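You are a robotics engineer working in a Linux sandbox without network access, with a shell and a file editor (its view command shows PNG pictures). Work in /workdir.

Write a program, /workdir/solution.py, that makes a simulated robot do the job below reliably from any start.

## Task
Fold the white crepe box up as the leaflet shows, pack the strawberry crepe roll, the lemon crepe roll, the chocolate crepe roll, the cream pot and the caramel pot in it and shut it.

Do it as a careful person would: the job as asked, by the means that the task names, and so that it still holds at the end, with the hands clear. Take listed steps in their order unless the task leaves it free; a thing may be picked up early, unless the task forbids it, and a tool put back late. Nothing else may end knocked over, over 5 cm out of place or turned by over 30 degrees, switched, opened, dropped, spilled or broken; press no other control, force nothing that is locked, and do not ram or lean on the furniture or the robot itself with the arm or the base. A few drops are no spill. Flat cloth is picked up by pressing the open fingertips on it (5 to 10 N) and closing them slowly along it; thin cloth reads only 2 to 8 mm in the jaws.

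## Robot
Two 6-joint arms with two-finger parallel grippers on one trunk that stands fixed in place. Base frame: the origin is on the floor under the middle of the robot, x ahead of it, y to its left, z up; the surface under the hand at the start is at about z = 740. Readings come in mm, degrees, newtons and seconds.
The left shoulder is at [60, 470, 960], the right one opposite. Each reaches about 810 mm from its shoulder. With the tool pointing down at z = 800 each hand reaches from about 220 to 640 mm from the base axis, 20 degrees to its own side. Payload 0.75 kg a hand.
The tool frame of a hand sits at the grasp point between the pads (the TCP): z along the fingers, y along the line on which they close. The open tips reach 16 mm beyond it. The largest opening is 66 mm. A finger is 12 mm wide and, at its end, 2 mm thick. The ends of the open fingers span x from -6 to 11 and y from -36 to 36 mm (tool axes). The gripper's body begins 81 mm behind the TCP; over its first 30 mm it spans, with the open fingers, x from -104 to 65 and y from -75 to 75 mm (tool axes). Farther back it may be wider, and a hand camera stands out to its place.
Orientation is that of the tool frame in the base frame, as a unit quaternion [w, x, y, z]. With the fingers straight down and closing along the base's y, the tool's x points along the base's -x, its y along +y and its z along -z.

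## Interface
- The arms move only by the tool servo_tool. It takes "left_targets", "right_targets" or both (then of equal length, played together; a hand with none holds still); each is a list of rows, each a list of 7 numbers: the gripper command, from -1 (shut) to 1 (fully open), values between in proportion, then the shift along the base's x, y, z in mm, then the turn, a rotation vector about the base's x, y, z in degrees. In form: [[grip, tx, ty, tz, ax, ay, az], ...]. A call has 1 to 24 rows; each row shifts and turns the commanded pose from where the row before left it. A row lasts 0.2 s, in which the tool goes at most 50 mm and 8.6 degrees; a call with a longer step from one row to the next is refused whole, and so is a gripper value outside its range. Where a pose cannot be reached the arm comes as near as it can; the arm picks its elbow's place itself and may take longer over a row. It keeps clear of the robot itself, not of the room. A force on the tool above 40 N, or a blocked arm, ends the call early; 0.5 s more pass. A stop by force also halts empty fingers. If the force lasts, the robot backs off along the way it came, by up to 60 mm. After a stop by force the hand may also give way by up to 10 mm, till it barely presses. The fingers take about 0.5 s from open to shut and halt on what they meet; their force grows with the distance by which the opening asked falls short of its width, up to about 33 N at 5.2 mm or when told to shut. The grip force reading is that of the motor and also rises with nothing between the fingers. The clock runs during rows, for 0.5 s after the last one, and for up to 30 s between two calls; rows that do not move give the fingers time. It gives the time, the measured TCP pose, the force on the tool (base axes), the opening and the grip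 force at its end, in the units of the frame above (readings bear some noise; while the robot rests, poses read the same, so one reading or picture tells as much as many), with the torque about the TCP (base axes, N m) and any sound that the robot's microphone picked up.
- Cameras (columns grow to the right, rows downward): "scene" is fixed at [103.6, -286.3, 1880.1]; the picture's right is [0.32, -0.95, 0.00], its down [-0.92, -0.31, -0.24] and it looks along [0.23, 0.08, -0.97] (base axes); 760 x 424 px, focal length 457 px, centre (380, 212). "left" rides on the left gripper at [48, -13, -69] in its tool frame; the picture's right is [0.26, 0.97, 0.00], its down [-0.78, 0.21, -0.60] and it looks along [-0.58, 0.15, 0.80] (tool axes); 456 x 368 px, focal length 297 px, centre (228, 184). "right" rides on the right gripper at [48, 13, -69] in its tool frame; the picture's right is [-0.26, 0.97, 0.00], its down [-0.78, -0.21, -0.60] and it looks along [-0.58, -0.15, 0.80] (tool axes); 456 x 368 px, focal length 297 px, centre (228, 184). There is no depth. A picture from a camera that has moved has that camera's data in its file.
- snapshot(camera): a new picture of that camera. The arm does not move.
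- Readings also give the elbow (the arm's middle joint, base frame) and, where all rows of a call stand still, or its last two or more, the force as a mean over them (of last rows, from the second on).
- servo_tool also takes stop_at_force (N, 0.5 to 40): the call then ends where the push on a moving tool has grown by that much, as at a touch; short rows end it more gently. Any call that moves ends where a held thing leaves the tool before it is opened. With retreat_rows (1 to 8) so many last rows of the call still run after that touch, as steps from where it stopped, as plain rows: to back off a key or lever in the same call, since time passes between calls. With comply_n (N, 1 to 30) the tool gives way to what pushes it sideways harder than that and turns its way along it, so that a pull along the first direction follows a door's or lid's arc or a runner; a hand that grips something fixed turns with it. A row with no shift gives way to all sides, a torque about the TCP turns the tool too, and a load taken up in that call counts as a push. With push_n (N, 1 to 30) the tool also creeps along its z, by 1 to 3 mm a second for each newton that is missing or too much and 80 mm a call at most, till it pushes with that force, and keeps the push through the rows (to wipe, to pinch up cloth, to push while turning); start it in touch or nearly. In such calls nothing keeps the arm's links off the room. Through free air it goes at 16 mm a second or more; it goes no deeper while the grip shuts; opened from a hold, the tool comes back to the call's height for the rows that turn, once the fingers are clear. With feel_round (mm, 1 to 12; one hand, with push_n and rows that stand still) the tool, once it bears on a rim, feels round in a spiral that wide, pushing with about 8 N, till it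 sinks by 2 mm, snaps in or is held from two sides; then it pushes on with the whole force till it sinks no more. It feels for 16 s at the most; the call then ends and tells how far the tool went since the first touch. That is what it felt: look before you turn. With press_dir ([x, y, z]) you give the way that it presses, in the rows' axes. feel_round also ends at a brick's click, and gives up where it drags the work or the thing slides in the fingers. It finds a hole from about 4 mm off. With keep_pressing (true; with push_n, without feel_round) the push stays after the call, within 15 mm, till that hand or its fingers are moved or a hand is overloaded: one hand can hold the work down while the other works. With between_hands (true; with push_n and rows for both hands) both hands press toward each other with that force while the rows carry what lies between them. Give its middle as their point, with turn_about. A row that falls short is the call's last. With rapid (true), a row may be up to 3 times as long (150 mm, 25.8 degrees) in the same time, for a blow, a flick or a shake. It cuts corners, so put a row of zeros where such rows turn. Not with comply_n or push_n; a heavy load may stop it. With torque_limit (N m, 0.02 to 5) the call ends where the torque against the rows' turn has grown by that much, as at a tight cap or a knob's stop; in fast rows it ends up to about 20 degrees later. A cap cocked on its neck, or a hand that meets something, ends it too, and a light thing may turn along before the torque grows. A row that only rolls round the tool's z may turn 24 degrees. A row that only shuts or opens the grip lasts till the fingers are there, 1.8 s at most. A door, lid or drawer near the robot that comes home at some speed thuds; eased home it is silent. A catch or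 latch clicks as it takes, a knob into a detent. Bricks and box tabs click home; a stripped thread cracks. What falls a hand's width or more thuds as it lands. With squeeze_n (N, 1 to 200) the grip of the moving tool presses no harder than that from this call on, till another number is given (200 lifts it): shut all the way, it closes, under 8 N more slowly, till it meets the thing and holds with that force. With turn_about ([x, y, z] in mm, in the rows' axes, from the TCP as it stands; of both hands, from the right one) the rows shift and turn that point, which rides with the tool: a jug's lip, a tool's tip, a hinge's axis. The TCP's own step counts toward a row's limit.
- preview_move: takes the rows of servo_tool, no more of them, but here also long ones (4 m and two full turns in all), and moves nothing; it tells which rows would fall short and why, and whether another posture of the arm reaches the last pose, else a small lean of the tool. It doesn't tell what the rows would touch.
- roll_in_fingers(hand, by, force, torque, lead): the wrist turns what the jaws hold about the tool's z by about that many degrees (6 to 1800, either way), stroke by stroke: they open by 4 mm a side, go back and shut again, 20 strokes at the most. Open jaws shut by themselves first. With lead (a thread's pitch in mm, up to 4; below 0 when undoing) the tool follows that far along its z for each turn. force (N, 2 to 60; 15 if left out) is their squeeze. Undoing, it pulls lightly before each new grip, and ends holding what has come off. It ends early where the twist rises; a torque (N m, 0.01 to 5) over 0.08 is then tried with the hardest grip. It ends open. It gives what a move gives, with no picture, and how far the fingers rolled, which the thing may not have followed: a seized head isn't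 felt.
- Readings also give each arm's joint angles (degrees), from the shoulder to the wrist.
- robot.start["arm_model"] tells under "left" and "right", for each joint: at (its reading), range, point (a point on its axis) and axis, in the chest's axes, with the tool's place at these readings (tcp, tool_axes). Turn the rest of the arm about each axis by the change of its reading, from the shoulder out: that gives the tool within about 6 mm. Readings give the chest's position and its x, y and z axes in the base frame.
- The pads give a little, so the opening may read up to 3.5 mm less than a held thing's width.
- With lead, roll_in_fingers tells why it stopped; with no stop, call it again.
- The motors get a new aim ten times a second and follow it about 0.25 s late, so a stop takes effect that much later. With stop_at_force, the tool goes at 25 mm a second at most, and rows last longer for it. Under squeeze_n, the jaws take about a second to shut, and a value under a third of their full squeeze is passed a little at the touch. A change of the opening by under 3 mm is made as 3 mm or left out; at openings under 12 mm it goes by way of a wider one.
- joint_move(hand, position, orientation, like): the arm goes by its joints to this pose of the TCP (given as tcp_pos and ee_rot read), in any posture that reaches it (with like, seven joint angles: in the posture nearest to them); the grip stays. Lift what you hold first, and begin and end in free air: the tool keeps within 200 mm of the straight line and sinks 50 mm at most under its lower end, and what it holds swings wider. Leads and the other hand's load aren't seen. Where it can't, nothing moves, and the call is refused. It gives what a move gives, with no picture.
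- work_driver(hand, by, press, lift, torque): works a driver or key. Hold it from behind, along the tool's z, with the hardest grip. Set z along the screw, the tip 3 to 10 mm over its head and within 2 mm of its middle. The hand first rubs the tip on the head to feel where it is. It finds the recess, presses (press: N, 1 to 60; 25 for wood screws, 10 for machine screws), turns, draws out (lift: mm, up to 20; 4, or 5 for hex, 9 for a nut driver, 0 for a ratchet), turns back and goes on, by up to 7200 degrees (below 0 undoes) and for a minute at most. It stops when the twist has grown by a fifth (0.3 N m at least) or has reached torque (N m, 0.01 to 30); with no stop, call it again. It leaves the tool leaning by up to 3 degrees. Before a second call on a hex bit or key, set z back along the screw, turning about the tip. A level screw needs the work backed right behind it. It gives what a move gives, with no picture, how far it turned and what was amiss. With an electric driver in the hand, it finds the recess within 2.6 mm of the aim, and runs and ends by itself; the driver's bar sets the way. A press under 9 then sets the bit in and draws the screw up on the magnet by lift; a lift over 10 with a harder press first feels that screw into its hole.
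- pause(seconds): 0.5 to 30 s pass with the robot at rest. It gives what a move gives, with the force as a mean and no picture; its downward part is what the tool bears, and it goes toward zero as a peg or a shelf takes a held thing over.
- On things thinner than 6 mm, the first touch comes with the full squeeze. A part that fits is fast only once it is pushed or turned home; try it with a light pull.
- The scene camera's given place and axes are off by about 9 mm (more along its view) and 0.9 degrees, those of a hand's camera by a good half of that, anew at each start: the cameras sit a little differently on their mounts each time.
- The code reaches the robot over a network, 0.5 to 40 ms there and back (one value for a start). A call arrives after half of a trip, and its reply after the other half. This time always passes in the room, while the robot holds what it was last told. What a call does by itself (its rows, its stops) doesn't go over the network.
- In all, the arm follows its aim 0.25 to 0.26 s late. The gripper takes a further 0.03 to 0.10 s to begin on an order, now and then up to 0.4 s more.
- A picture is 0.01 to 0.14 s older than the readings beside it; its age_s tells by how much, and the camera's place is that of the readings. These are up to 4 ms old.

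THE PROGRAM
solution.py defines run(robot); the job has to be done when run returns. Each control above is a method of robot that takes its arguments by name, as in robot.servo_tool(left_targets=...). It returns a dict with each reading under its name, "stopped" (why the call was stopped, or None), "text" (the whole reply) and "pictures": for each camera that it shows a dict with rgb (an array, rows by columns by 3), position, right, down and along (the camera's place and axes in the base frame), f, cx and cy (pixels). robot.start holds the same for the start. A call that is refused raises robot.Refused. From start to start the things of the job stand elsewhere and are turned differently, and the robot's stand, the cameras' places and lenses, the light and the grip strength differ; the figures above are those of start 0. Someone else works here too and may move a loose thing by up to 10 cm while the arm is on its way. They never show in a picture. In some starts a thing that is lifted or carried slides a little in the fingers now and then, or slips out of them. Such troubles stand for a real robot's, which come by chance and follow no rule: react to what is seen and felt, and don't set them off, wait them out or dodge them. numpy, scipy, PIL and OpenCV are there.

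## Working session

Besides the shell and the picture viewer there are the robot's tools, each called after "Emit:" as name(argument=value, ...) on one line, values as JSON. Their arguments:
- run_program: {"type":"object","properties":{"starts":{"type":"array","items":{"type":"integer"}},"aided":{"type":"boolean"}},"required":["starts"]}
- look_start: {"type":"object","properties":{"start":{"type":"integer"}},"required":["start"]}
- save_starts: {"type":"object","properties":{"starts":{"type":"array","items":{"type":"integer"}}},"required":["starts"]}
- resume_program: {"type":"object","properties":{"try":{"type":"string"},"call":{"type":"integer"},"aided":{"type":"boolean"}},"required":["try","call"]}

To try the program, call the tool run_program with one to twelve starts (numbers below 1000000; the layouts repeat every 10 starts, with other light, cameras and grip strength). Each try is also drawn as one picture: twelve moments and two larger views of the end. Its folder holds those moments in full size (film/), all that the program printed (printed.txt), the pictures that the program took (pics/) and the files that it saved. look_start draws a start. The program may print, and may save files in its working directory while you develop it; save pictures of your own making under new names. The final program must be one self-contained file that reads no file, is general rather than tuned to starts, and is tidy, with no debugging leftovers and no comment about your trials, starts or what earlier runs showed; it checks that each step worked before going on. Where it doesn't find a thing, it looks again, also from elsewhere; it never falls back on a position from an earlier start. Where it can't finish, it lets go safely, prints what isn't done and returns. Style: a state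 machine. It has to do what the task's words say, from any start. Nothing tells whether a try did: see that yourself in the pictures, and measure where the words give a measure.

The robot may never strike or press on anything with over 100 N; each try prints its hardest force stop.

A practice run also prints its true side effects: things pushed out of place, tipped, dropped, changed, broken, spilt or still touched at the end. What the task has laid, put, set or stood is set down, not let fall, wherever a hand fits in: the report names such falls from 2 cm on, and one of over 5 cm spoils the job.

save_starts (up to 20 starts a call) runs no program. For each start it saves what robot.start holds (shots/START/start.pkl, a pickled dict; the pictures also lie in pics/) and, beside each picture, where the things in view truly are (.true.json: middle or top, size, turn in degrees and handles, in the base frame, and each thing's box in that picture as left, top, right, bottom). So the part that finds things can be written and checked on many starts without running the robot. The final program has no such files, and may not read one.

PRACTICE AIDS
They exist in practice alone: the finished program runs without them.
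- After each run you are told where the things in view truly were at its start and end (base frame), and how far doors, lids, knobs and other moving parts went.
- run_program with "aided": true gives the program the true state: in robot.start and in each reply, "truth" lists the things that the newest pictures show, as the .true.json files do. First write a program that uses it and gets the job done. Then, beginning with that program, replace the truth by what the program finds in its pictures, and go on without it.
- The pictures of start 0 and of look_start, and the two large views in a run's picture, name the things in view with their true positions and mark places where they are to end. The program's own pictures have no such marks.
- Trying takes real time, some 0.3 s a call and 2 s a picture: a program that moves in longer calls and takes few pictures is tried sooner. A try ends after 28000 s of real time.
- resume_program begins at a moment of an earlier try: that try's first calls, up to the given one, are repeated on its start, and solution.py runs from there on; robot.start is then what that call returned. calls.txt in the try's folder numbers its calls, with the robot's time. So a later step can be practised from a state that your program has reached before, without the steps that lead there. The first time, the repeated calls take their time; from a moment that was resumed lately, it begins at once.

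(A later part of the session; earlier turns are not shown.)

```bash
cd /workdir; ls; wc -l src/*.py dev/*.py; cat solution.py; cat src/a_base.py src/b_arm.py
```

```text
dev
pics
runs
shots
solution.py
src
start0
tmp
   95 src/a_base.py
  264 src/b_arm.py
  157 src/c_box.py
  206 src/d_sight.py
  116 src/f_cell.py
  200 src/g_fold.py
   15 dev/core.py
   40 dev/exp_cycle.py
   24 dev/exp_pinch.py
   30 dev/exp_slip.py
   33 dev/exp_trials.py
   65 dev/fit0.py
   25 dev/fit1.py
   55 dev/harness.py
  235 dev/lib.py
    5 dev/load.py
   20 dev/vis.py
 1585 total
import sys; sys.path.insert(0,'/workdir/dev')
from harness import *
@experiment
def run(robot):
    j=restore(robot,'048_start3','creased1'); r=j.robot; L,R=r.arms
    j.box['front ear',FAR]=j.box['back ear',FAR]=-10
    j.pinch(L,'roll',-18); j.box['rim']=true(j,'rim'); j.box['inner']=true(j,'inner'); j.crease(L,'roll',-18); save(j,'roll')
    j.drag(372,0,0,{L:('base',0,30),R:('lid',0,-260)}); j.look(L,R,shift=10); save(j,'placed2')
    j.fold_ears(NEAR); j.fold_ears(FAR); save(j,'ears')
    j.roll_front(); save(j,'frontup'); j.view('scene'); j.view(L); j.view(R)
"""Fold a roll-end box up from its flat blank, pack it and shut it, with two arms.

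Lengths are in mm, angles in degrees and forces in N.  The program works in a frame in which the
blank's lid lies to the robot's right; if it lies to the left, readings and orders are mirrored.
"""
from collections import namedtuple

import cv2
import numpy as np
from scipy.spatial import ConvexHull
from scipy.spatial.transform import Rotation

TABLE = 740.0
EX, EY, EZ = np.eye(3)
ZERO = np.zeros(3)


class Trouble(Exception):
    """A step did not go as planned."""


class Slipped(Trouble):
    """What the fingers held has left them."""


# ---------------------------------------------------------------------------------- geometry

def vec(*values):
    return np.array(values, float)


def norm(v):
    return float(np.linalg.norm(v))


def unit(v):
    return np.asarray(v, float) / norm(v)


def sin(angle):
    return np.sin(np.radians(angle))


def cos(angle):
    return np.cos(np.radians(angle))


def atan2(y, x):
    return np.degrees(np.arctan2(y, x))


def wrap(angle):
    return (angle + 180) % 360 - 180


def turn(rotation_vector):
    return cv2.Rodrigues(np.radians(np.asarray(rotation_vector, float)))[0]


def turn_vector(matrix):
    return Rotation.from_matrix(matrix).as_rotvec(degrees=True)


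def tool_axes(along, closing):
    """The tool's orientation with its fingers along one direction and closing along another."""
    z = unit(along)
    y = unit(closing - z * (z @ closing))
    return np.column_stack([np.cross(y, z), y, z])


class Solid:
    """A convex body, given by its corners."""

    def __init__(self, corners):
        self.corners = np.array(corners, float)
        planes = np.unique(ConvexHull(self.corners).equations.round(5), axis=0)
        self.normals, self.offsets = planes[:, :3], planes[:, 3]

    @classmethod
    def block(cls, xs, ys, zs):
        return cls([(x, y, z) for x in xs for y in ys for z in zs])

    def distance(self, points):
        """How far each point lies outside (less than the true distance near corners)."""
        return (points @ self.normals.T + self.offsets).max(-1)

    def hides(self, eye, points, margin=0.0):
        """Whether the body lies between the eye and each point."""
        start = self.normals @ eye + self.offsets - margin
        rate = (points - eye) @ self.normals.T
        with np.errstate(divide='ignore', invalid='ignore'):
            at = -start / rate
        enter = np.where(rate < 0, at, 0).max(1)
        leave = np.where(rate >= 0, at, 1).min(1)
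        return np.maximum(enter, 0) < np.minimum(leave, 1)
# -------------------------------------------------------------------------------------- arms

OPEN = 66.0
TIP = vec(2.5, 0, 16)                       # the middle of the shut fingertips, in tool axes
DOWN = np.diag([-1.0, 1.0, -1.0])
MOST = 35.0                                 # the largest force reading that is planned for
JOINT_LOW = vec(-175, -102, 4, -172, 12, -172)
JOINT_HIGH = vec(175, 68, 176, 172, 124, 172)
PLAY = vec(.15, .68, .42, .2, .22, .2)      # how far friction keeps each joint behind its aim
SAG = vec(0, .16, .17, 1.0, .1, .3)         # how far each joint gives to gravity, per N m
GIVE = vec(.8, .21, .21, .8, .35, 2.0)      # how far it gives to a load on the tool, per N m

BODY = [Solid.block((-24, 24), (-75, 75), (-125, -81)),
        Solid.block((38, 68), (-35, 35), (-95, -58)),
        Solid.block((-104, -24), (-45, 45), (-145, -92)),
        Solid.block((-35, 35), (-35, 35), (-200, -125))]
FINGER = Solid([(TIP[0] + x * half, y, z) for x in (-1, 1)
                for z, half, thick in ((16, 6, 2), (-39, 23, 20), (-62, 30, 20), (-81, 30, 20))
                for y in (0, thick)])

Way = namedtuple('Way', 'p R grip push', defaults=(None, None))
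Way.__doc__ = """A pose of the TCP, with the opening and the force to exert there."""


def way(place, axes, point=TIP, grip=None, push=None):
    """The Way that puts a point of the tool at a place."""
    return Way(place - axes @ point, axes, grip, push)


def finger_tip(side, opening=OPEN):
    """The inner edge of the tip of the finger on the tool's +y or -y side."""
    return TIP + vec(0, side * opening / 2, 0)


class Arm:
    """One arm: its kinematics, its errors and what it was last told."""

    def __init__(self, name):
        self.name = name
        self.side = 1 if name == 'left' else -1
        self.shoulder = vec(60, 470 * self.side, 960)
        self.offset = np.zeros(6)       # true less read joint angles
        self.mount = np.zeros(6)        # shift and turn of the camera on its mount
        self.trim = np.zeros(6)         # learnt share of the joints' lag
        self.sense = np.zeros(6)        # which way each joint last moved
        self.read = self.aim = self.order = None
        self.force = ZERO
        self.opening = self.grip = OPEN
        self.push = ZERO

    def chain(self, q):
        """The TCP's place and axes, and a point on and the direction of each joint's axis."""
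        roll = -self.side * EZ
        links = ((ZERO, roll), (ZERO, EY), (vec(59.5, 0, 300), EY),
                 (300 * EZ, roll), (ZERO, EY), (ZERO, roll))
        p, R, points, axes = self.shoulder, np.eye(3), [], []
        for (shift, axis), angle in zip(links, q):
            p = p + R @ shift
            points.append(p)
            axes.append(R @ axis)
            R = R @ turn(axis * angle)
        return p + 199.8 * R[:, 2], R, np.array(points), np.array(axes)

    def joints(self, p, R):
        """The joint angles for a pose of the TCP, or None if it is too far away."""
        wrist = p - 199.8 * R[:, 2] - self.shoulder
        upper, skew = np.hypot(59.5, 300), atan2(59.5, 300)
        c = (wrist @ wrist - upper ** 2 - 300 ** 2) / (600 * upper)
        if abs(c) > 1:
            return None
        bend = np.degrees(np.arccos(c))
        waist = atan2(wrist[1], wrist[0])
        lift = atan2(norm(wrist[:2]), wrist[2]) - atan2(300 * sin(bend), upper + 300 * c) - skew
        M = (turn(waist * EZ) @ turn((lift + bend + skew) * EY)).T @ R
        s = -self.side
        return vec(s * waist, lift, bend + skew, s * atan2(M[1, 2], M[0, 2]),
                   atan2(norm(M[:2, 2]), M[2, 2]), s * atan2(M[2, 1], -M[2, 0]))

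    def reach(self, target):
        """The joint angles for a Way, or None if the arm can't take it with room to spare."""
        q = self.joints(target.p, target.R)
        if q is None or q[2] < 28 or np.any(q < JOINT_LOW) or np.any(q > JOINT_HIGH):
            return None
        return q

    def pose(self):
        """Where the TCP truly is."""
        return Way(*self.chain(self.read + self.offset)[:2])

    def aimed(self):
        """Where the TCP is meant to be."""
        return Way(*self.chain(self.aim)[:2])

    def place(self, point=TIP):
        p, R = self.pose()[:2]
        return p + R @ point

    def lag(self, q, push):
        """How far the joints stay behind their orders at these angles."""
        p, R, points, axes = self.chain(q)
        elbow, wrist = points[2], points[3]
        moment = GIVE * np.sum(np.cross(axes, p - points) * push, 1) / 1000
        for last, mass, middle in ((2, .8, (self.shoulder + elbow) / 2), (3, .7, (elbow + wrist) / 2),
                                   (6, .8, wrist + R @ vec(-10, 0, 100))):
            moment[:last] += (SAG * np.cross(axes, middle - points)[:, 2])[:last] * mass * 9.81e-3
        return moment + PLAY * self.sense + self.trim

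    def bearable(self, q, push):
        """As much of a push as keeps the force reading, with the joints' friction in it, off its limit."""
        p, _, points, axes = self.chain(q)
        levers = np.hstack([np.cross(axes, p - points) / 1000, axes])
        friction = np.linalg.solve(levers, PLAY * self.sense / GIVE)[:3]
        return next((push * share for share in np.arange(1, .3, -.03) if norm(push * share + friction) < MOST), push * .3)

    def row(self, q, grip, push):
        """The servo row that brings the joints to these true angles."""
        self.sense = np.clip(self.sense + (q - self.aim) / .08, -1, 1)
        self.aim, self.grip, self.push = q, grip, push
        p, R = self.chain(q - self.offset + self.lag(q, self.bearable(q, push)))[:2]
        (p0, R0), self.order = self.order, (p, R)
        return [np.clip(2 * grip / OPEN - 1, -1, 1), *(p - p0), *turn_vector(R @ R0.T)]

    def solids(self, q=None, opening=None):
        """The arm's bodies, each as (solid, origin, axes)."""
        p, R, points, _ = self.chain(self.read + self.offset if q is None else q)
        half = (self.opening if opening is None else opening) / 2
        parts = [(body, p, R) for body in BODY]
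        parts += [(FINGER, p + R[:, 1] * s * half, R * vec(1, s, 1)) for s in (1, -1)]
        for a, b in ((points[0], points[2]), (points[2], points[3])):
            parts.append((LINK, a, tool_axes(b - a, np.cross(b - a, EZ) + 1e-6 * EY)))
        return parts


LINK = Solid.block((-45, 45), (-45, 45), (-40, 335))


class Robot:
    """The two arms, moved in true coordinates, and the cameras."""

    def __init__(self, link):
        self.link = link
        self.mirrored = False
        self.left, self.right = self.arms = Arm('left'), Arm('right')
        self.heard = []
        self.take(link.start)
        for arm in self.arms:
            self.restart(arm)
            arm.order = (arm.order[0] + vec(1, 0, 8), DOWN)

    def outer(self, name):
        """What the robot calls this hand or camera."""
        return {'left': 'right', 'right': 'left'}.get(name, name) if self.mirrored else name

    def flip(self):
        return vec(1, -1 if self.mirrored else 1, 1)

    def mirror(self):
        """Swap left and right in all that follows."""
        self.mirrored = not self.mirrored
        self.left, self.right = self.arms = self.right, self.left
        m = vec(1, -1, 1)
        for arm, name in zip(self.arms, ('left', 'right')):
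            arm.name, arm.side, arm.shoulder = name, -arm.side, arm.shoulder * m
            arm.order = (arm.order[0] * m, arm.order[1] * np.outer(m, m))

    def take(self, reply):
        m = self.flip()
        for arm in self.arms:
            name = self.outer(arm.name)
            w, x, y, z = reply[name + '_ee_rot']
            R = Rotation.from_quat([x, y, z, w]).as_matrix() * np.outer(m, m)
            q = arm.joints(np.array(reply[name + '_tcp_pos']) * m, R)
            arm.read = np.delete(reply[name + '_joint angles'], 2) if q is None else q
            arm.opening = reply[name + '_opening']
            arm.force = np.array(reply[name + '_force']) * m
        self.time = reply['t']

    @staticmethod
    def restart(arm):
        """After a stop the orders go on from where the arm stands."""
        arm.aim, arm.order, arm.push = arm.read + arm.offset, arm.chain(arm.read)[:2], ZERO

    def play(self, steps, **options):
        """Send each arm through its list of (joint angles, opening, push)."""
        m = self.flip()
        signs = np.r_[1, m, m * m[1]]
        count = max(map(len, steps.values()))
        for first in range(0, count, 24):
            rows = {self.outer(arm.name) + '_targets':
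                    [(signs * arm.row(*path[min(i, len(path) - 1)])).tolist()
                     for i in range(first, min(count, first + 24))] for arm, path in steps.items()}
            reply = self.link.servo_tool(**rows, **options)
            self.take(reply)
            self.heard += [str(reply[key]) for key in reply if 'sound' in key or 'heard' in key]
            short = any('reach' in key for key in reply)
            if reply['stopped'] or short:
                for arm in steps:
                    self.restart(arm)
                why = reply['stopped'] or 'out of reach'
                raise (Slipped if 'left the tool' in why else Trouble)(f'the move was stopped: {why}')

    def move(self, paths, speed=26.0, spin=5.5, hold=0, **options):
        """Move the arms in straight lines through their Ways, which they pass together."""
        paths = {arm: [path] if isinstance(path, Way) else path for arm, path in paths.items()}
        now = {arm: arm.aimed()._replace(grip=arm.grip, push=arm.push) for arm in paths}
        steps = {arm: [] for arm in paths}
        for i in range(max(map(len, paths.values()))):
            legs, count = {}, 1
            for arm, path in paths.items():
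                a, b = now[arm], path[min(i, len(path) - 1)]
                b = Way(b.p, b.R, a.grip if b.grip is None else b.grip, ZERO if b.push is None else b.push)
                swing = turn_vector(b.R @ a.R.T)
                count = max(count, int(np.ceil(max(norm(b.p - a.p) / speed, norm(swing) / spin) - 1e-3)))
                legs[arm], now[arm] = (a, b, swing), b
            for arm, (a, b, swing) in legs.items():
                for t in np.arange(1, count + 1) / count:
                    q = arm.reach(Way(a.p + (b.p - a.p) * t, turn(swing * t) @ a.R))
                    if q is None:
                        raise Trouble(f'the {self.outer(arm.name)} arm does not reach {b.p.round()}')
                    steps[arm].append((q, a.grip + (b.grip - a.grip) * t, a.push + (b.push - a.push) * t))
        self.play({arm: path + path[-1:] * hold for arm, path in steps.items()}, **options)

    def swing(self, targets):
        """Move the arms through free air, each joint evenly."""
        steps = {}
        for arm, target in targets.items():
            end = arm.reach(target)
            if end is None:
                raise Trouble(f'the {self.outer(arm.name)} arm does not reach {target.p.round()}')
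            probe = [arm.chain(q) for q in np.linspace(arm.aim, end, 11)]
            pace = max(max(norm(a[0] - b[0]) / 34, norm(turn_vector(a[1] @ b[1].T)) / 6.8)
                       for a, b in zip(probe, probe[1:]))
            grip = arm.grip if target.grip is None else target.grip
            steps[arm] = [(q, grip, ZERO) for q in np.linspace(arm.aim, end, int(10 * pace) + 2)[1:]]
        self.play(steps)

    def settle(self, *arms, within=0.7):
        """Correct what the arms, in free air, still are off their aims."""
        for _ in range(2):
            off = [arm for arm in arms if norm(arm.pose().p - arm.aimed().p) > within]
            if not off:
                break
            for arm in off:
                error = arm.aim - arm.read - arm.offset
                arm.trim += np.where(np.abs(arm.sense) > .9, error, 0)
                arm.sense = np.where(np.abs(error) > .04, np.sign(error), arm.sense)
            self.play({arm: [(arm.aim, arm.grip, ZERO)] for arm in off})

    def set_grip(self, arm, opening, rows=3, **options):
        self.play({arm: [(arm.aim, opening, arm.push)] * rows}, **options)

    def wait(self, seconds):
        self.take(self.link.pause(seconds=seconds))

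    def picture(self, camera):
        """A new picture, as (pixels, focal length, centre, camera place, camera axes)."""
        name = self.outer(camera)
        shot = self.link.snapshot(camera=name)['pictures'][name]
        m = self.flip()
        rgb, centre = np.asarray(shot['rgb']), vec(shot['cx'], shot['cy'])
        axes = np.column_stack([shot['right'], shot['down'], shot['along']]) * m[:, None]
        if self.mirrored:
            rgb, centre[0], axes[:, 0] = rgb[:, ::-1].copy(), rgb.shape[1] - centre[0], -axes[:, 0]
        return rgb, shot['f'], centre - .5, np.array(shot['position']) * m, axes
```

```bash
cd /workdir; cat src/c_box.py src/d_sight.py
```

```text
# --------------------------------------------------------------------------------------- box

CARD = 3.2          # thickness of the card
NEAR, FAR = -1, 1   # the box's two sides, as the robot sees them


def both_halves(half):
    return half + [(-x, y) for x, y in reversed(half)]


class Panel:
    """One flat part of the blank.  The blank's x runs across it, its y toward the front wall."""

    def __init__(self, parent, hinge, outward, outline):
        self.parent = parent
        self.hinge, self.outward = vec(*hinge, 0), vec(*outward, 0)
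        self.outline = np.array([(x, y, 0) for x, y in outline], float)
        self.solid = Solid([p + EZ * z for p in self.outline for z in (-CARD / 2, CARD / 2)])


def make_panels():
    panels = {
        'base': Panel(None, (0, 0), (0, 0), both_halves([(101.6, -106.5), (101.6, 106.5)])),
        'front': Panel('base', (0, 106.5), (0, 1), both_halves([(102.7, 106.5), (102.7, 159.7)])),
        'rim': Panel('front', (0, 159.7), (0, 1), both_halves([(98.2, 159.7), (98.2, 166.3)])),
        'inner': Panel('rim', (0, 166.3), (0, 1), both_halves(
            [(98, 166.3), (95.7, 216.6), (72.5, 216.6), (72.5, 219.7), (39.5, 219.7), (39.5, 216.6)])),
        'back': Panel('base', (0, -106.5), (0, -1), both_halves([(101.3, -106.5), (101.3, -159.8)])),
        'lid': Panel('back', (0, -159.8), (0, -1), both_halves([(97.2, -159.8), (97.2, -362.6)])),
        'flap': Panel('lid', (0, -362.6), (0, -1), both_halves([(92, -362.6), (80.5, -407)]))}
    ear = [(104.3, 103.1), (152.7, 103.1), (152.7, 142), (142.5, 162.2), (104.3, 162.2)]
    wing = [(97.2, 165.3), (105.6, 168), (112.2, 172), (119.8, 180), (125.6, 188), (132.4, 200),
            (140.6, 217), (140.6, 338), (97.2, 355.5)]
    for s in (NEAR, FAR):
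        panels['side', s] = Panel('base', (101.6 * s, 0), (s, 0), [
            (x * s, y) for x, y in ((101.6, -103.1), (154.5, -103.1), (154.5, 103.1), (101.6, 103.1))])
        for name, end in (('front ear', 1), ('back ear', -1)):
            panels[name, s] = Panel(('side', s), (128.5 * s, 103.1 * end), (0, end),
                                    [(x * s, y * end) for x, y in ear])
        panels['wing', s] = Panel('lid', (97.2 * s, -260), (s, 0), [(x * s, -y) for x, y in wing])
    return panels


PANELS = make_panels()
NAMES = list(PANELS)
INDEX = {name: i for i, name in enumerate(NAMES)}
WIDTH = {'side': 52.9, 'wing': 43.4, 'flap': 44.4, 'roll': 50.3}


def creases(name):
    """The creases behind a name: 'roll' is the rim and the inner wall, bent alike."""
    return ['rim', 'inner'] if name == 'roll' else [name]


def lineage(name):
    return [] if name is None else [name] + lineage(PANELS[name].parent)


# CARRIES[i, j]: turning panel i about its hinge moves panel j.
CARRIES = np.array([[a in lineage(b) for b in NAMES] for a in NAMES])


def cut_edges(step=5.0):
    """Points along the card's cut edges: panel, place, outward normal and gap to the next panel."""
    lines = []
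    for name, panel in PANELS.items():
        middle = panel.outline.mean(0)
        for a, b in zip(panel.outline, np.roll(panel.outline, -1, 0)):
            normal = unit(np.cross(b - a, EZ))
            lines.append((name, a, b, normal * np.sign(normal @ (a - middle))))
    for s in (NEAR, FAR):
        for y, normal in ((97.5, EY), (101.7, -EY)):
            lines.append(('base', vec(38 * s, y, 0), vec(74 * s, y, 0), normal))
    found = []
    for name, a, b, normal in lines:
        count = int(norm(b - a) / step)
        for p in (a + (b - a) * (i + .5) / count for i in range(count)):
            if all(panel.solid.distance(p + normal * .5) > 0
                   for other, panel in PANELS.items() if other != name):
                found.append((INDEX[name], p, normal))
    return [np.array(column) for column in zip(*found)]


EDGE_PANEL, EDGE_POINT, EDGE_NORMAL = cut_edges()
Hinge = namedtuple('Hinge', 'origin out up axis')
Hinge.__doc__ = """A crease: its middle, and its panel's direction and inner face's normal."""


class Box:
    """Where the box stands and how far each of its creases is folded."""

    def __init__(self, x=0.0, y=0.0, yaw=0.0):
        self.pose = vec(x, y, TABLE + CARD / 2, 0, 0, yaw)     # place, tilts about x and y, yaw
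        self.angles = np.zeros(len(NAMES))

    def __getitem__(self, name):
        return sum(self.angles[INDEX[crease]] for crease in creases(name))

    def __setitem__(self, name, angle):
        for crease in creases(name):
            self.angles[INDEX[crease]] = angle / len(creases(name))

    def folded(self, angles):
        """A copy with some creases at other angles."""
        box = Box()
        box.pose, box.angles = self.pose.copy(), self.angles.copy()
        for name, angle in angles.items():
            box[name] = angle
        return box

    @property
    def axes(self):
        return turn([*self.pose[3:5], 0]) @ turn(self.pose[5] * EZ)

    def frames(self):
        """For each panel the (shift, rotation) that takes the flat blank's points to their places."""
        frames = {'base': (self.pose[:3].copy(), self.axes)}
        for name, panel in PANELS.items():
            if panel.parent:
                shift, R = frames[panel.parent]
                own = R @ turn(np.cross(panel.outward, EZ) * self[name])
                frames[name] = (shift + (R - own) @ panel.hinge, own)
        return frames

    def point(self, name, x, y, z=0.0):
        """Where a point of the flat blank is, z over the middle of this panel's card."""
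        shift, R = self.frames()[name]
        return shift + R @ vec(x, y, z)

    def at(self, x, y, height=0.0):
        """A place in the base's axes, at a height over the table."""
        return self.point('base', x, y, height - CARD / 2)

    def hinge(self, name, angle=None):
        shift, R = (self if angle is None else self.folded({name: angle})).frames()[name]
        out, up = R @ PANELS[name].outward, R[:, 2]
        return Hinge(shift + R @ PANELS[name].hinge, out, up, np.cross(out, up))

    def root(self, name):
        """A panel's first crease, as it lies when flat."""
        return self.hinge(creases(name)[0], 0)

    def lip(self, name, angle):
        """The middle of the outer face's free edge, with the panel folded this far."""
        hinge = self.folded({name: angle}).hinge(creases(name)[-1])
        return hinge.origin + hinge.out * WIDTH[name[0] if type(name) is tuple else name] - hinge.up * CARD / 2

    def solids(self):
        return [(PANELS[name].solid, *frame) for name, frame in self.frames().items()]

    def edges(self, eye):
        """The outline of the faces that are turned to the eye: points, normals and directions."""
        shifts, turns = (np.array(a)[EDGE_PANEL] for a in zip(*self.frames().values()))
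        points = shifts + np.einsum('nij,nj->ni', turns, EDGE_POINT)
        normals, faces = np.einsum('nij,nj->ni', turns, EDGE_NORMAL), turns[:, :, 2]
        toward = np.sign(np.sum((eye - points) * faces, 1))[:, None]
        return points + faces * toward * CARD / 2, normals, np.cross(normals, faces)
# ------------------------------------------------------------------------------------- sight

def sample(image, places):
    """The image's values at an array of (column, row) places."""
    flat = places.reshape(-1, places.shape[-2], 2).astype(np.float32)
    values = cv2.remap(image, flat[..., 0], flat[..., 1], cv2.INTER_LINEAR, borderMode=cv2.BORDER_REPLICATE)
    return values.reshape(places.shape[:-1] + image.shape[2:])


def hidden(solids, eye, points, margin=0.0):
    """Which points the solids hide from the eye."""
    covered = np.zeros(len(points), bool)
    for solid, origin, axes in solids:
        covered |= solid.hides((eye - origin) @ axes, (points - origin) @ axes, margin)
    return covered


class View:
    """One picture, with what is known of its camera's pose."""

    def __init__(self, robot, camera, scene_error):
        self.rgb, self.focal, self.centre, place, axes = robot.picture(camera)
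        self.light = np.log(self.rgb.astype(np.float32).mean(2) + 25)
        self.size = vec(*self.light.shape[::-1])
        self.arm = next((arm for arm in robot.arms if arm.name == camera), None)
        self.blocks = [part for arm in robot.arms for part in arm.solids()]
        self.slack = np.zeros(6)        # what is left of the camera's error in this picture alone
        if self.arm:
            self.read = self.arm.read.copy()
            p, R = self.arm.chain(self.read)[:2]
            self.given, self.error = (R.T @ (place - p), R.T @ axes), self.arm.mount
            self.fingers = [(FINGER, EY * s * self.arm.opening / 2, np.diag([1., s, 1])) for s in (1, -1)]
            self.blocks = [part for arm in robot.arms if arm is not self.arm for part in arm.solids()]
        else:
            self.given, self.error = (place, axes), scene_error
        self.update()

    def update(self):
        """Work out the camera's pose, and how each unknown moves it: as (values, points, axes, slides)."""
        place, axes = self.given[0] + self.error[:3], turn(self.error[3:]) @ self.given[1]
        self.motions, R = [], np.eye(3)
        slides = np.arange(6) < 3
        if self.arm:
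            p, R, points, directions = self.arm.chain(self.read + self.arm.offset)
            place, axes = p + R @ place, R @ axes
            self.motions.append((self.arm.offset, points, directions, np.zeros(6, bool)))
            self.own = [(solid, p + R @ origin, R @ turned) for solid, origin, turned in self.fingers]
        self.eye, self.axes = place + self.slack[:3], turn(self.slack[3:]) @ axes
        self.motions += [(values, np.tile(self.eye, (6, 1)), np.vstack([frame.T, frame.T]), slides)
                         for values, frame in ((self.error, R), (self.slack, np.eye(3)))]

    def project(self, points):
        local = (points - self.eye) @ self.axes
        return local[..., :2] / np.maximum(local[..., 2:], 5) * self.focal + self.centre

    def ground(self, pixels, height):
        """The points at a height that these pixels show."""
        rays = np.concatenate([(pixels - self.centre) / self.focal, np.ones_like(pixels[..., :1])], -1) @ self.axes.T
        return self.eye + rays * (height - self.eye[2]) / rays[..., 2:]

    def sees(self, points, border=4):
        """Which points lie in the picture and are not behind the robot."""
        pixels = self.project(points)
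        seen = ((points - self.eye) @ self.axes[:, 2] > 25) & np.all(
            (pixels > border) & (pixels < self.size - 1 - border), 1)
        which = np.nonzero(seen)[0]
        covered = hidden(self.blocks, self.eye, points[which], 8)
        if self.arm:
            covered |= hidden(self.own, self.eye, points[which], 3)
        seen[which[covered]] = False
        return seen

    def outline(self, box, panels=None, border=4):
        """The box's edge points that this view should show: indices, points, pixels, outward normals."""
        points, normals, tangents = box.edges(self.eye)
        which = np.arange(len(points)) if panels is None else np.nonzero(panels[EDGE_PANEL])[0]
        which = which[self.sees(points[which], border)]
        near = points[which] + (self.eye - points[which]) * 1e-3
        which = which[~hidden(box.solids(), self.eye, near)]
        pixels = self.project(points[which])
        along = self.project(points[which] + tangents[which]) - pixels
        across = along[:, ::-1] * vec(1, -1) / (np.linalg.norm(along, axis=1, keepdims=True) + 1e-9)
        across *= np.sign(np.sum((self.project(points[which] + normals[which]) - pixels) * across, 1))[:, None]
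        return which, points[which], pixels, across

    def steps(self, pixels, across, offsets):
        """How much darker it gets outward, at these offsets from each pixel."""
        places = pixels[:, None] + across[:, None] * offsets[:, None]
        return sample(self.light, places - across[:, None]) - sample(self.light, places + across[:, None])

    def match(self, box, span, panels=None):
        """Look for the box's edges within span pixels: indices, found pixels and normals."""
        which, _, pixels, across = self.outline(box, panels)
        if not len(which):
            return which, pixels, across
        offsets = np.arange(-span, span + .1, .25)
        steps = self.steps(pixels, across, offsets)
        best = (np.minimum(steps, .25 + .2 * steps) * (1 - .4 * (offsets / span) ** 2)).argmax(1)
        good = (steps[np.arange(len(best)), best] > .07) & (best > 0) & (best < len(offsets) - 1)
        return which[good], (pixels + across * offsets[best, None])[good], across[good]

    def support(self, box, panels=None, span=1.0):
        """For each edge point in view, how well the picture bears it out (0 to 1)."""
        _, _, pixels, across = self.outline(box, panels)
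        if not len(pixels):
            return np.zeros(0)
        return np.clip(self.steps(pixels, across, np.linspace(-span, span, 5)).max(1) / .15, 0, 1)


def box_motions(box):
    """How the box's pose and its creases move its points, as in View.motions."""
    frames = box.frames()
    hinges = [(shift + R @ PANELS[name].hinge, R @ np.cross(PANELS[name].outward, EZ))
              for name, (shift, R) in ((name, frames[name]) for name in NAMES)]
    return [(box.pose, np.tile(box.pose[:3], (6, 1)), np.vstack([np.eye(3)] * 2), np.arange(6) < 3),
            (box.angles, *map(np.array, zip(*hinges)), np.zeros(len(NAMES), bool))]


def fit(views, box, unknowns, spans=(8, 5, 3, 2.5), panels=None):
    """Adjust the unknowns, each (array, expected values, spreads), till the box's edges fit the views.

    Gives the spread that is left in each unknown."""
    ends = np.cumsum([len(values) for values, _, _ in unknowns])
    columns = {id(values): slice(end - len(values), end) for (values, _, _), end in zip(unknowns, ends)}
    expected = np.concatenate([np.broadcast_to(mean, len(values)) for values, mean, _ in unknowns])
    firmness = np.concatenate([np.broadcast_to(spread, len(values)) for values, _, spread in unknowns]) ** -2.0
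    for span in spans:
        matches = [view.match(box, span if view.arm else max(2, span / 2), panels) for view in views]
        for _ in range(3):
            normal = np.diag(firmness)
            slope = firmness * (np.concatenate([values for values, _, _ in unknowns]) - expected)
            own_motions = box_motions(box)
            for view, (which, found, across) in zip(views, matches):
                points = box.edges(view.eye)[0][which]
                local = (points - view.eye) @ view.axes
                misses = np.sum((view.project(points) - found) * across, 1)
                pull = np.column_stack([across, -np.sum(across * local[:, :2], 1) / local[:, 2]])
                pull = pull * view.focal / local[:, 2:] @ view.axes.T
                rates = np.zeros((len(which), ends[-1]))
                for sign, motions in ((-1, view.motions), (1, own_motions)):
                    for values, origins, axes, slides in motions:
                        if id(values) in columns:
                            spin = np.cross(points, pull) @ axes.T - pull @ np.cross(axes, origins).T
                            rate = np.where(slides, pull @ axes.T, np.radians(spin))
                            if values is box.angles:
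                                rate *= CARRIES[:, EDGE_PANEL[which]].T
                            rates[:, columns[id(values)]] = sign * rate
                weights = .5 / (1 + (misses / max(.7, span / 4)) ** 2)
                normal += rates.T @ (rates * weights[:, None])
                slope += rates.T @ (misses * weights)
            step = np.linalg.solve(normal, slope)
            for values, _, _ in unknowns:
                values -= step[columns[id(values)]]
            for view in views:
                view.update()
    spreads = np.sqrt(np.diag(np.linalg.inv(normal)))
    return [spreads[columns[id(values)]] for values, _, _ in unknowns]


def gradients(image, blur):
    smooth = cv2.GaussianBlur(image, (0, 0), blur)
    return np.dstack([cv2.Sobel(smooth, cv2.CV_32F, 1, 0), cv2.Sobel(smooth, cv2.CV_32F, 0, 1)]) / 8


def search(view, box, yaws, xs, ys):
    """The best of these yaws and places for the box as it is folded, and how well it fits (0 to 1)."""
    slopes = gradients(view.light, 1.3)
    best = (-1.0, None)
    places = np.array([(x, y, 0) for x in xs for y in ys]) - box.pose[:3] * vec(1, 1, 0)
    for yaw in yaws:
        trial = box.folded({})
        trial.pose[5] = yaw
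        points, normals, _ = trial.edges(view.eye)
        keep = np.nonzero(~hidden(trial.solids(), view.eye, points + (view.eye - points) * 1e-3))[0][::4]
        points, normals = points[keep], normals[keep]
        across = view.project(points + normals) - view.project(points)
        across /= np.linalg.norm(across, axis=1, keepdims=True) + 1e-9
        pixels = view.project(points + places[:, None])
        inside = np.all((pixels > 1) & (pixels < view.size - 2), -1)
        scores = np.mean(np.clip(-np.sum(sample(slopes, pixels) * across, -1) / .06, -.3, 1) * inside, 1)
        if scores.max() > best[0]:
            trial.pose[:3] += places[scores.argmax()]
            best = (scores.max(), trial)
    return best[1], best[0]


def align(view, box):
    """Turn a hand's view, by its slack, till the box's edges roughly fit."""
    slopes = gradients(view.light, 2.5)
    shifts = np.array([(a, b) for a in range(-45, 46, 3) for b in range(-45, 46, 3)], float)
    start, best = view.axes.copy(), (-np.inf, view.slack[3:].copy())
    for roll in np.arange(-6, 6.1, 1.5):
        view.slack[3:] = start[:, 2] * roll
        view.update()
        _, _, pixels, across = view.outline(box, border=-30)
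        if len(pixels) < 10:
            continue
        places = pixels + shifts[:, None]
        inside = np.all((places > 1) & (places < view.size - 2), -1)
        scores = np.sum(np.clip(-np.sum(sample(slopes, places) * across, -1), -.02, .06) * inside, 1)
        scores *= 1 - .1 * np.sum(shifts ** 2, 1) / 45 ** 2
        if scores.max() > best[0]:
            du, dv = np.degrees(shifts[scores.argmax()] / view.focal) * .85
            best = (scores.max(), start @ vec(dv, -du, roll))
    view.slack[3:] = best[1]
    view.update()
```

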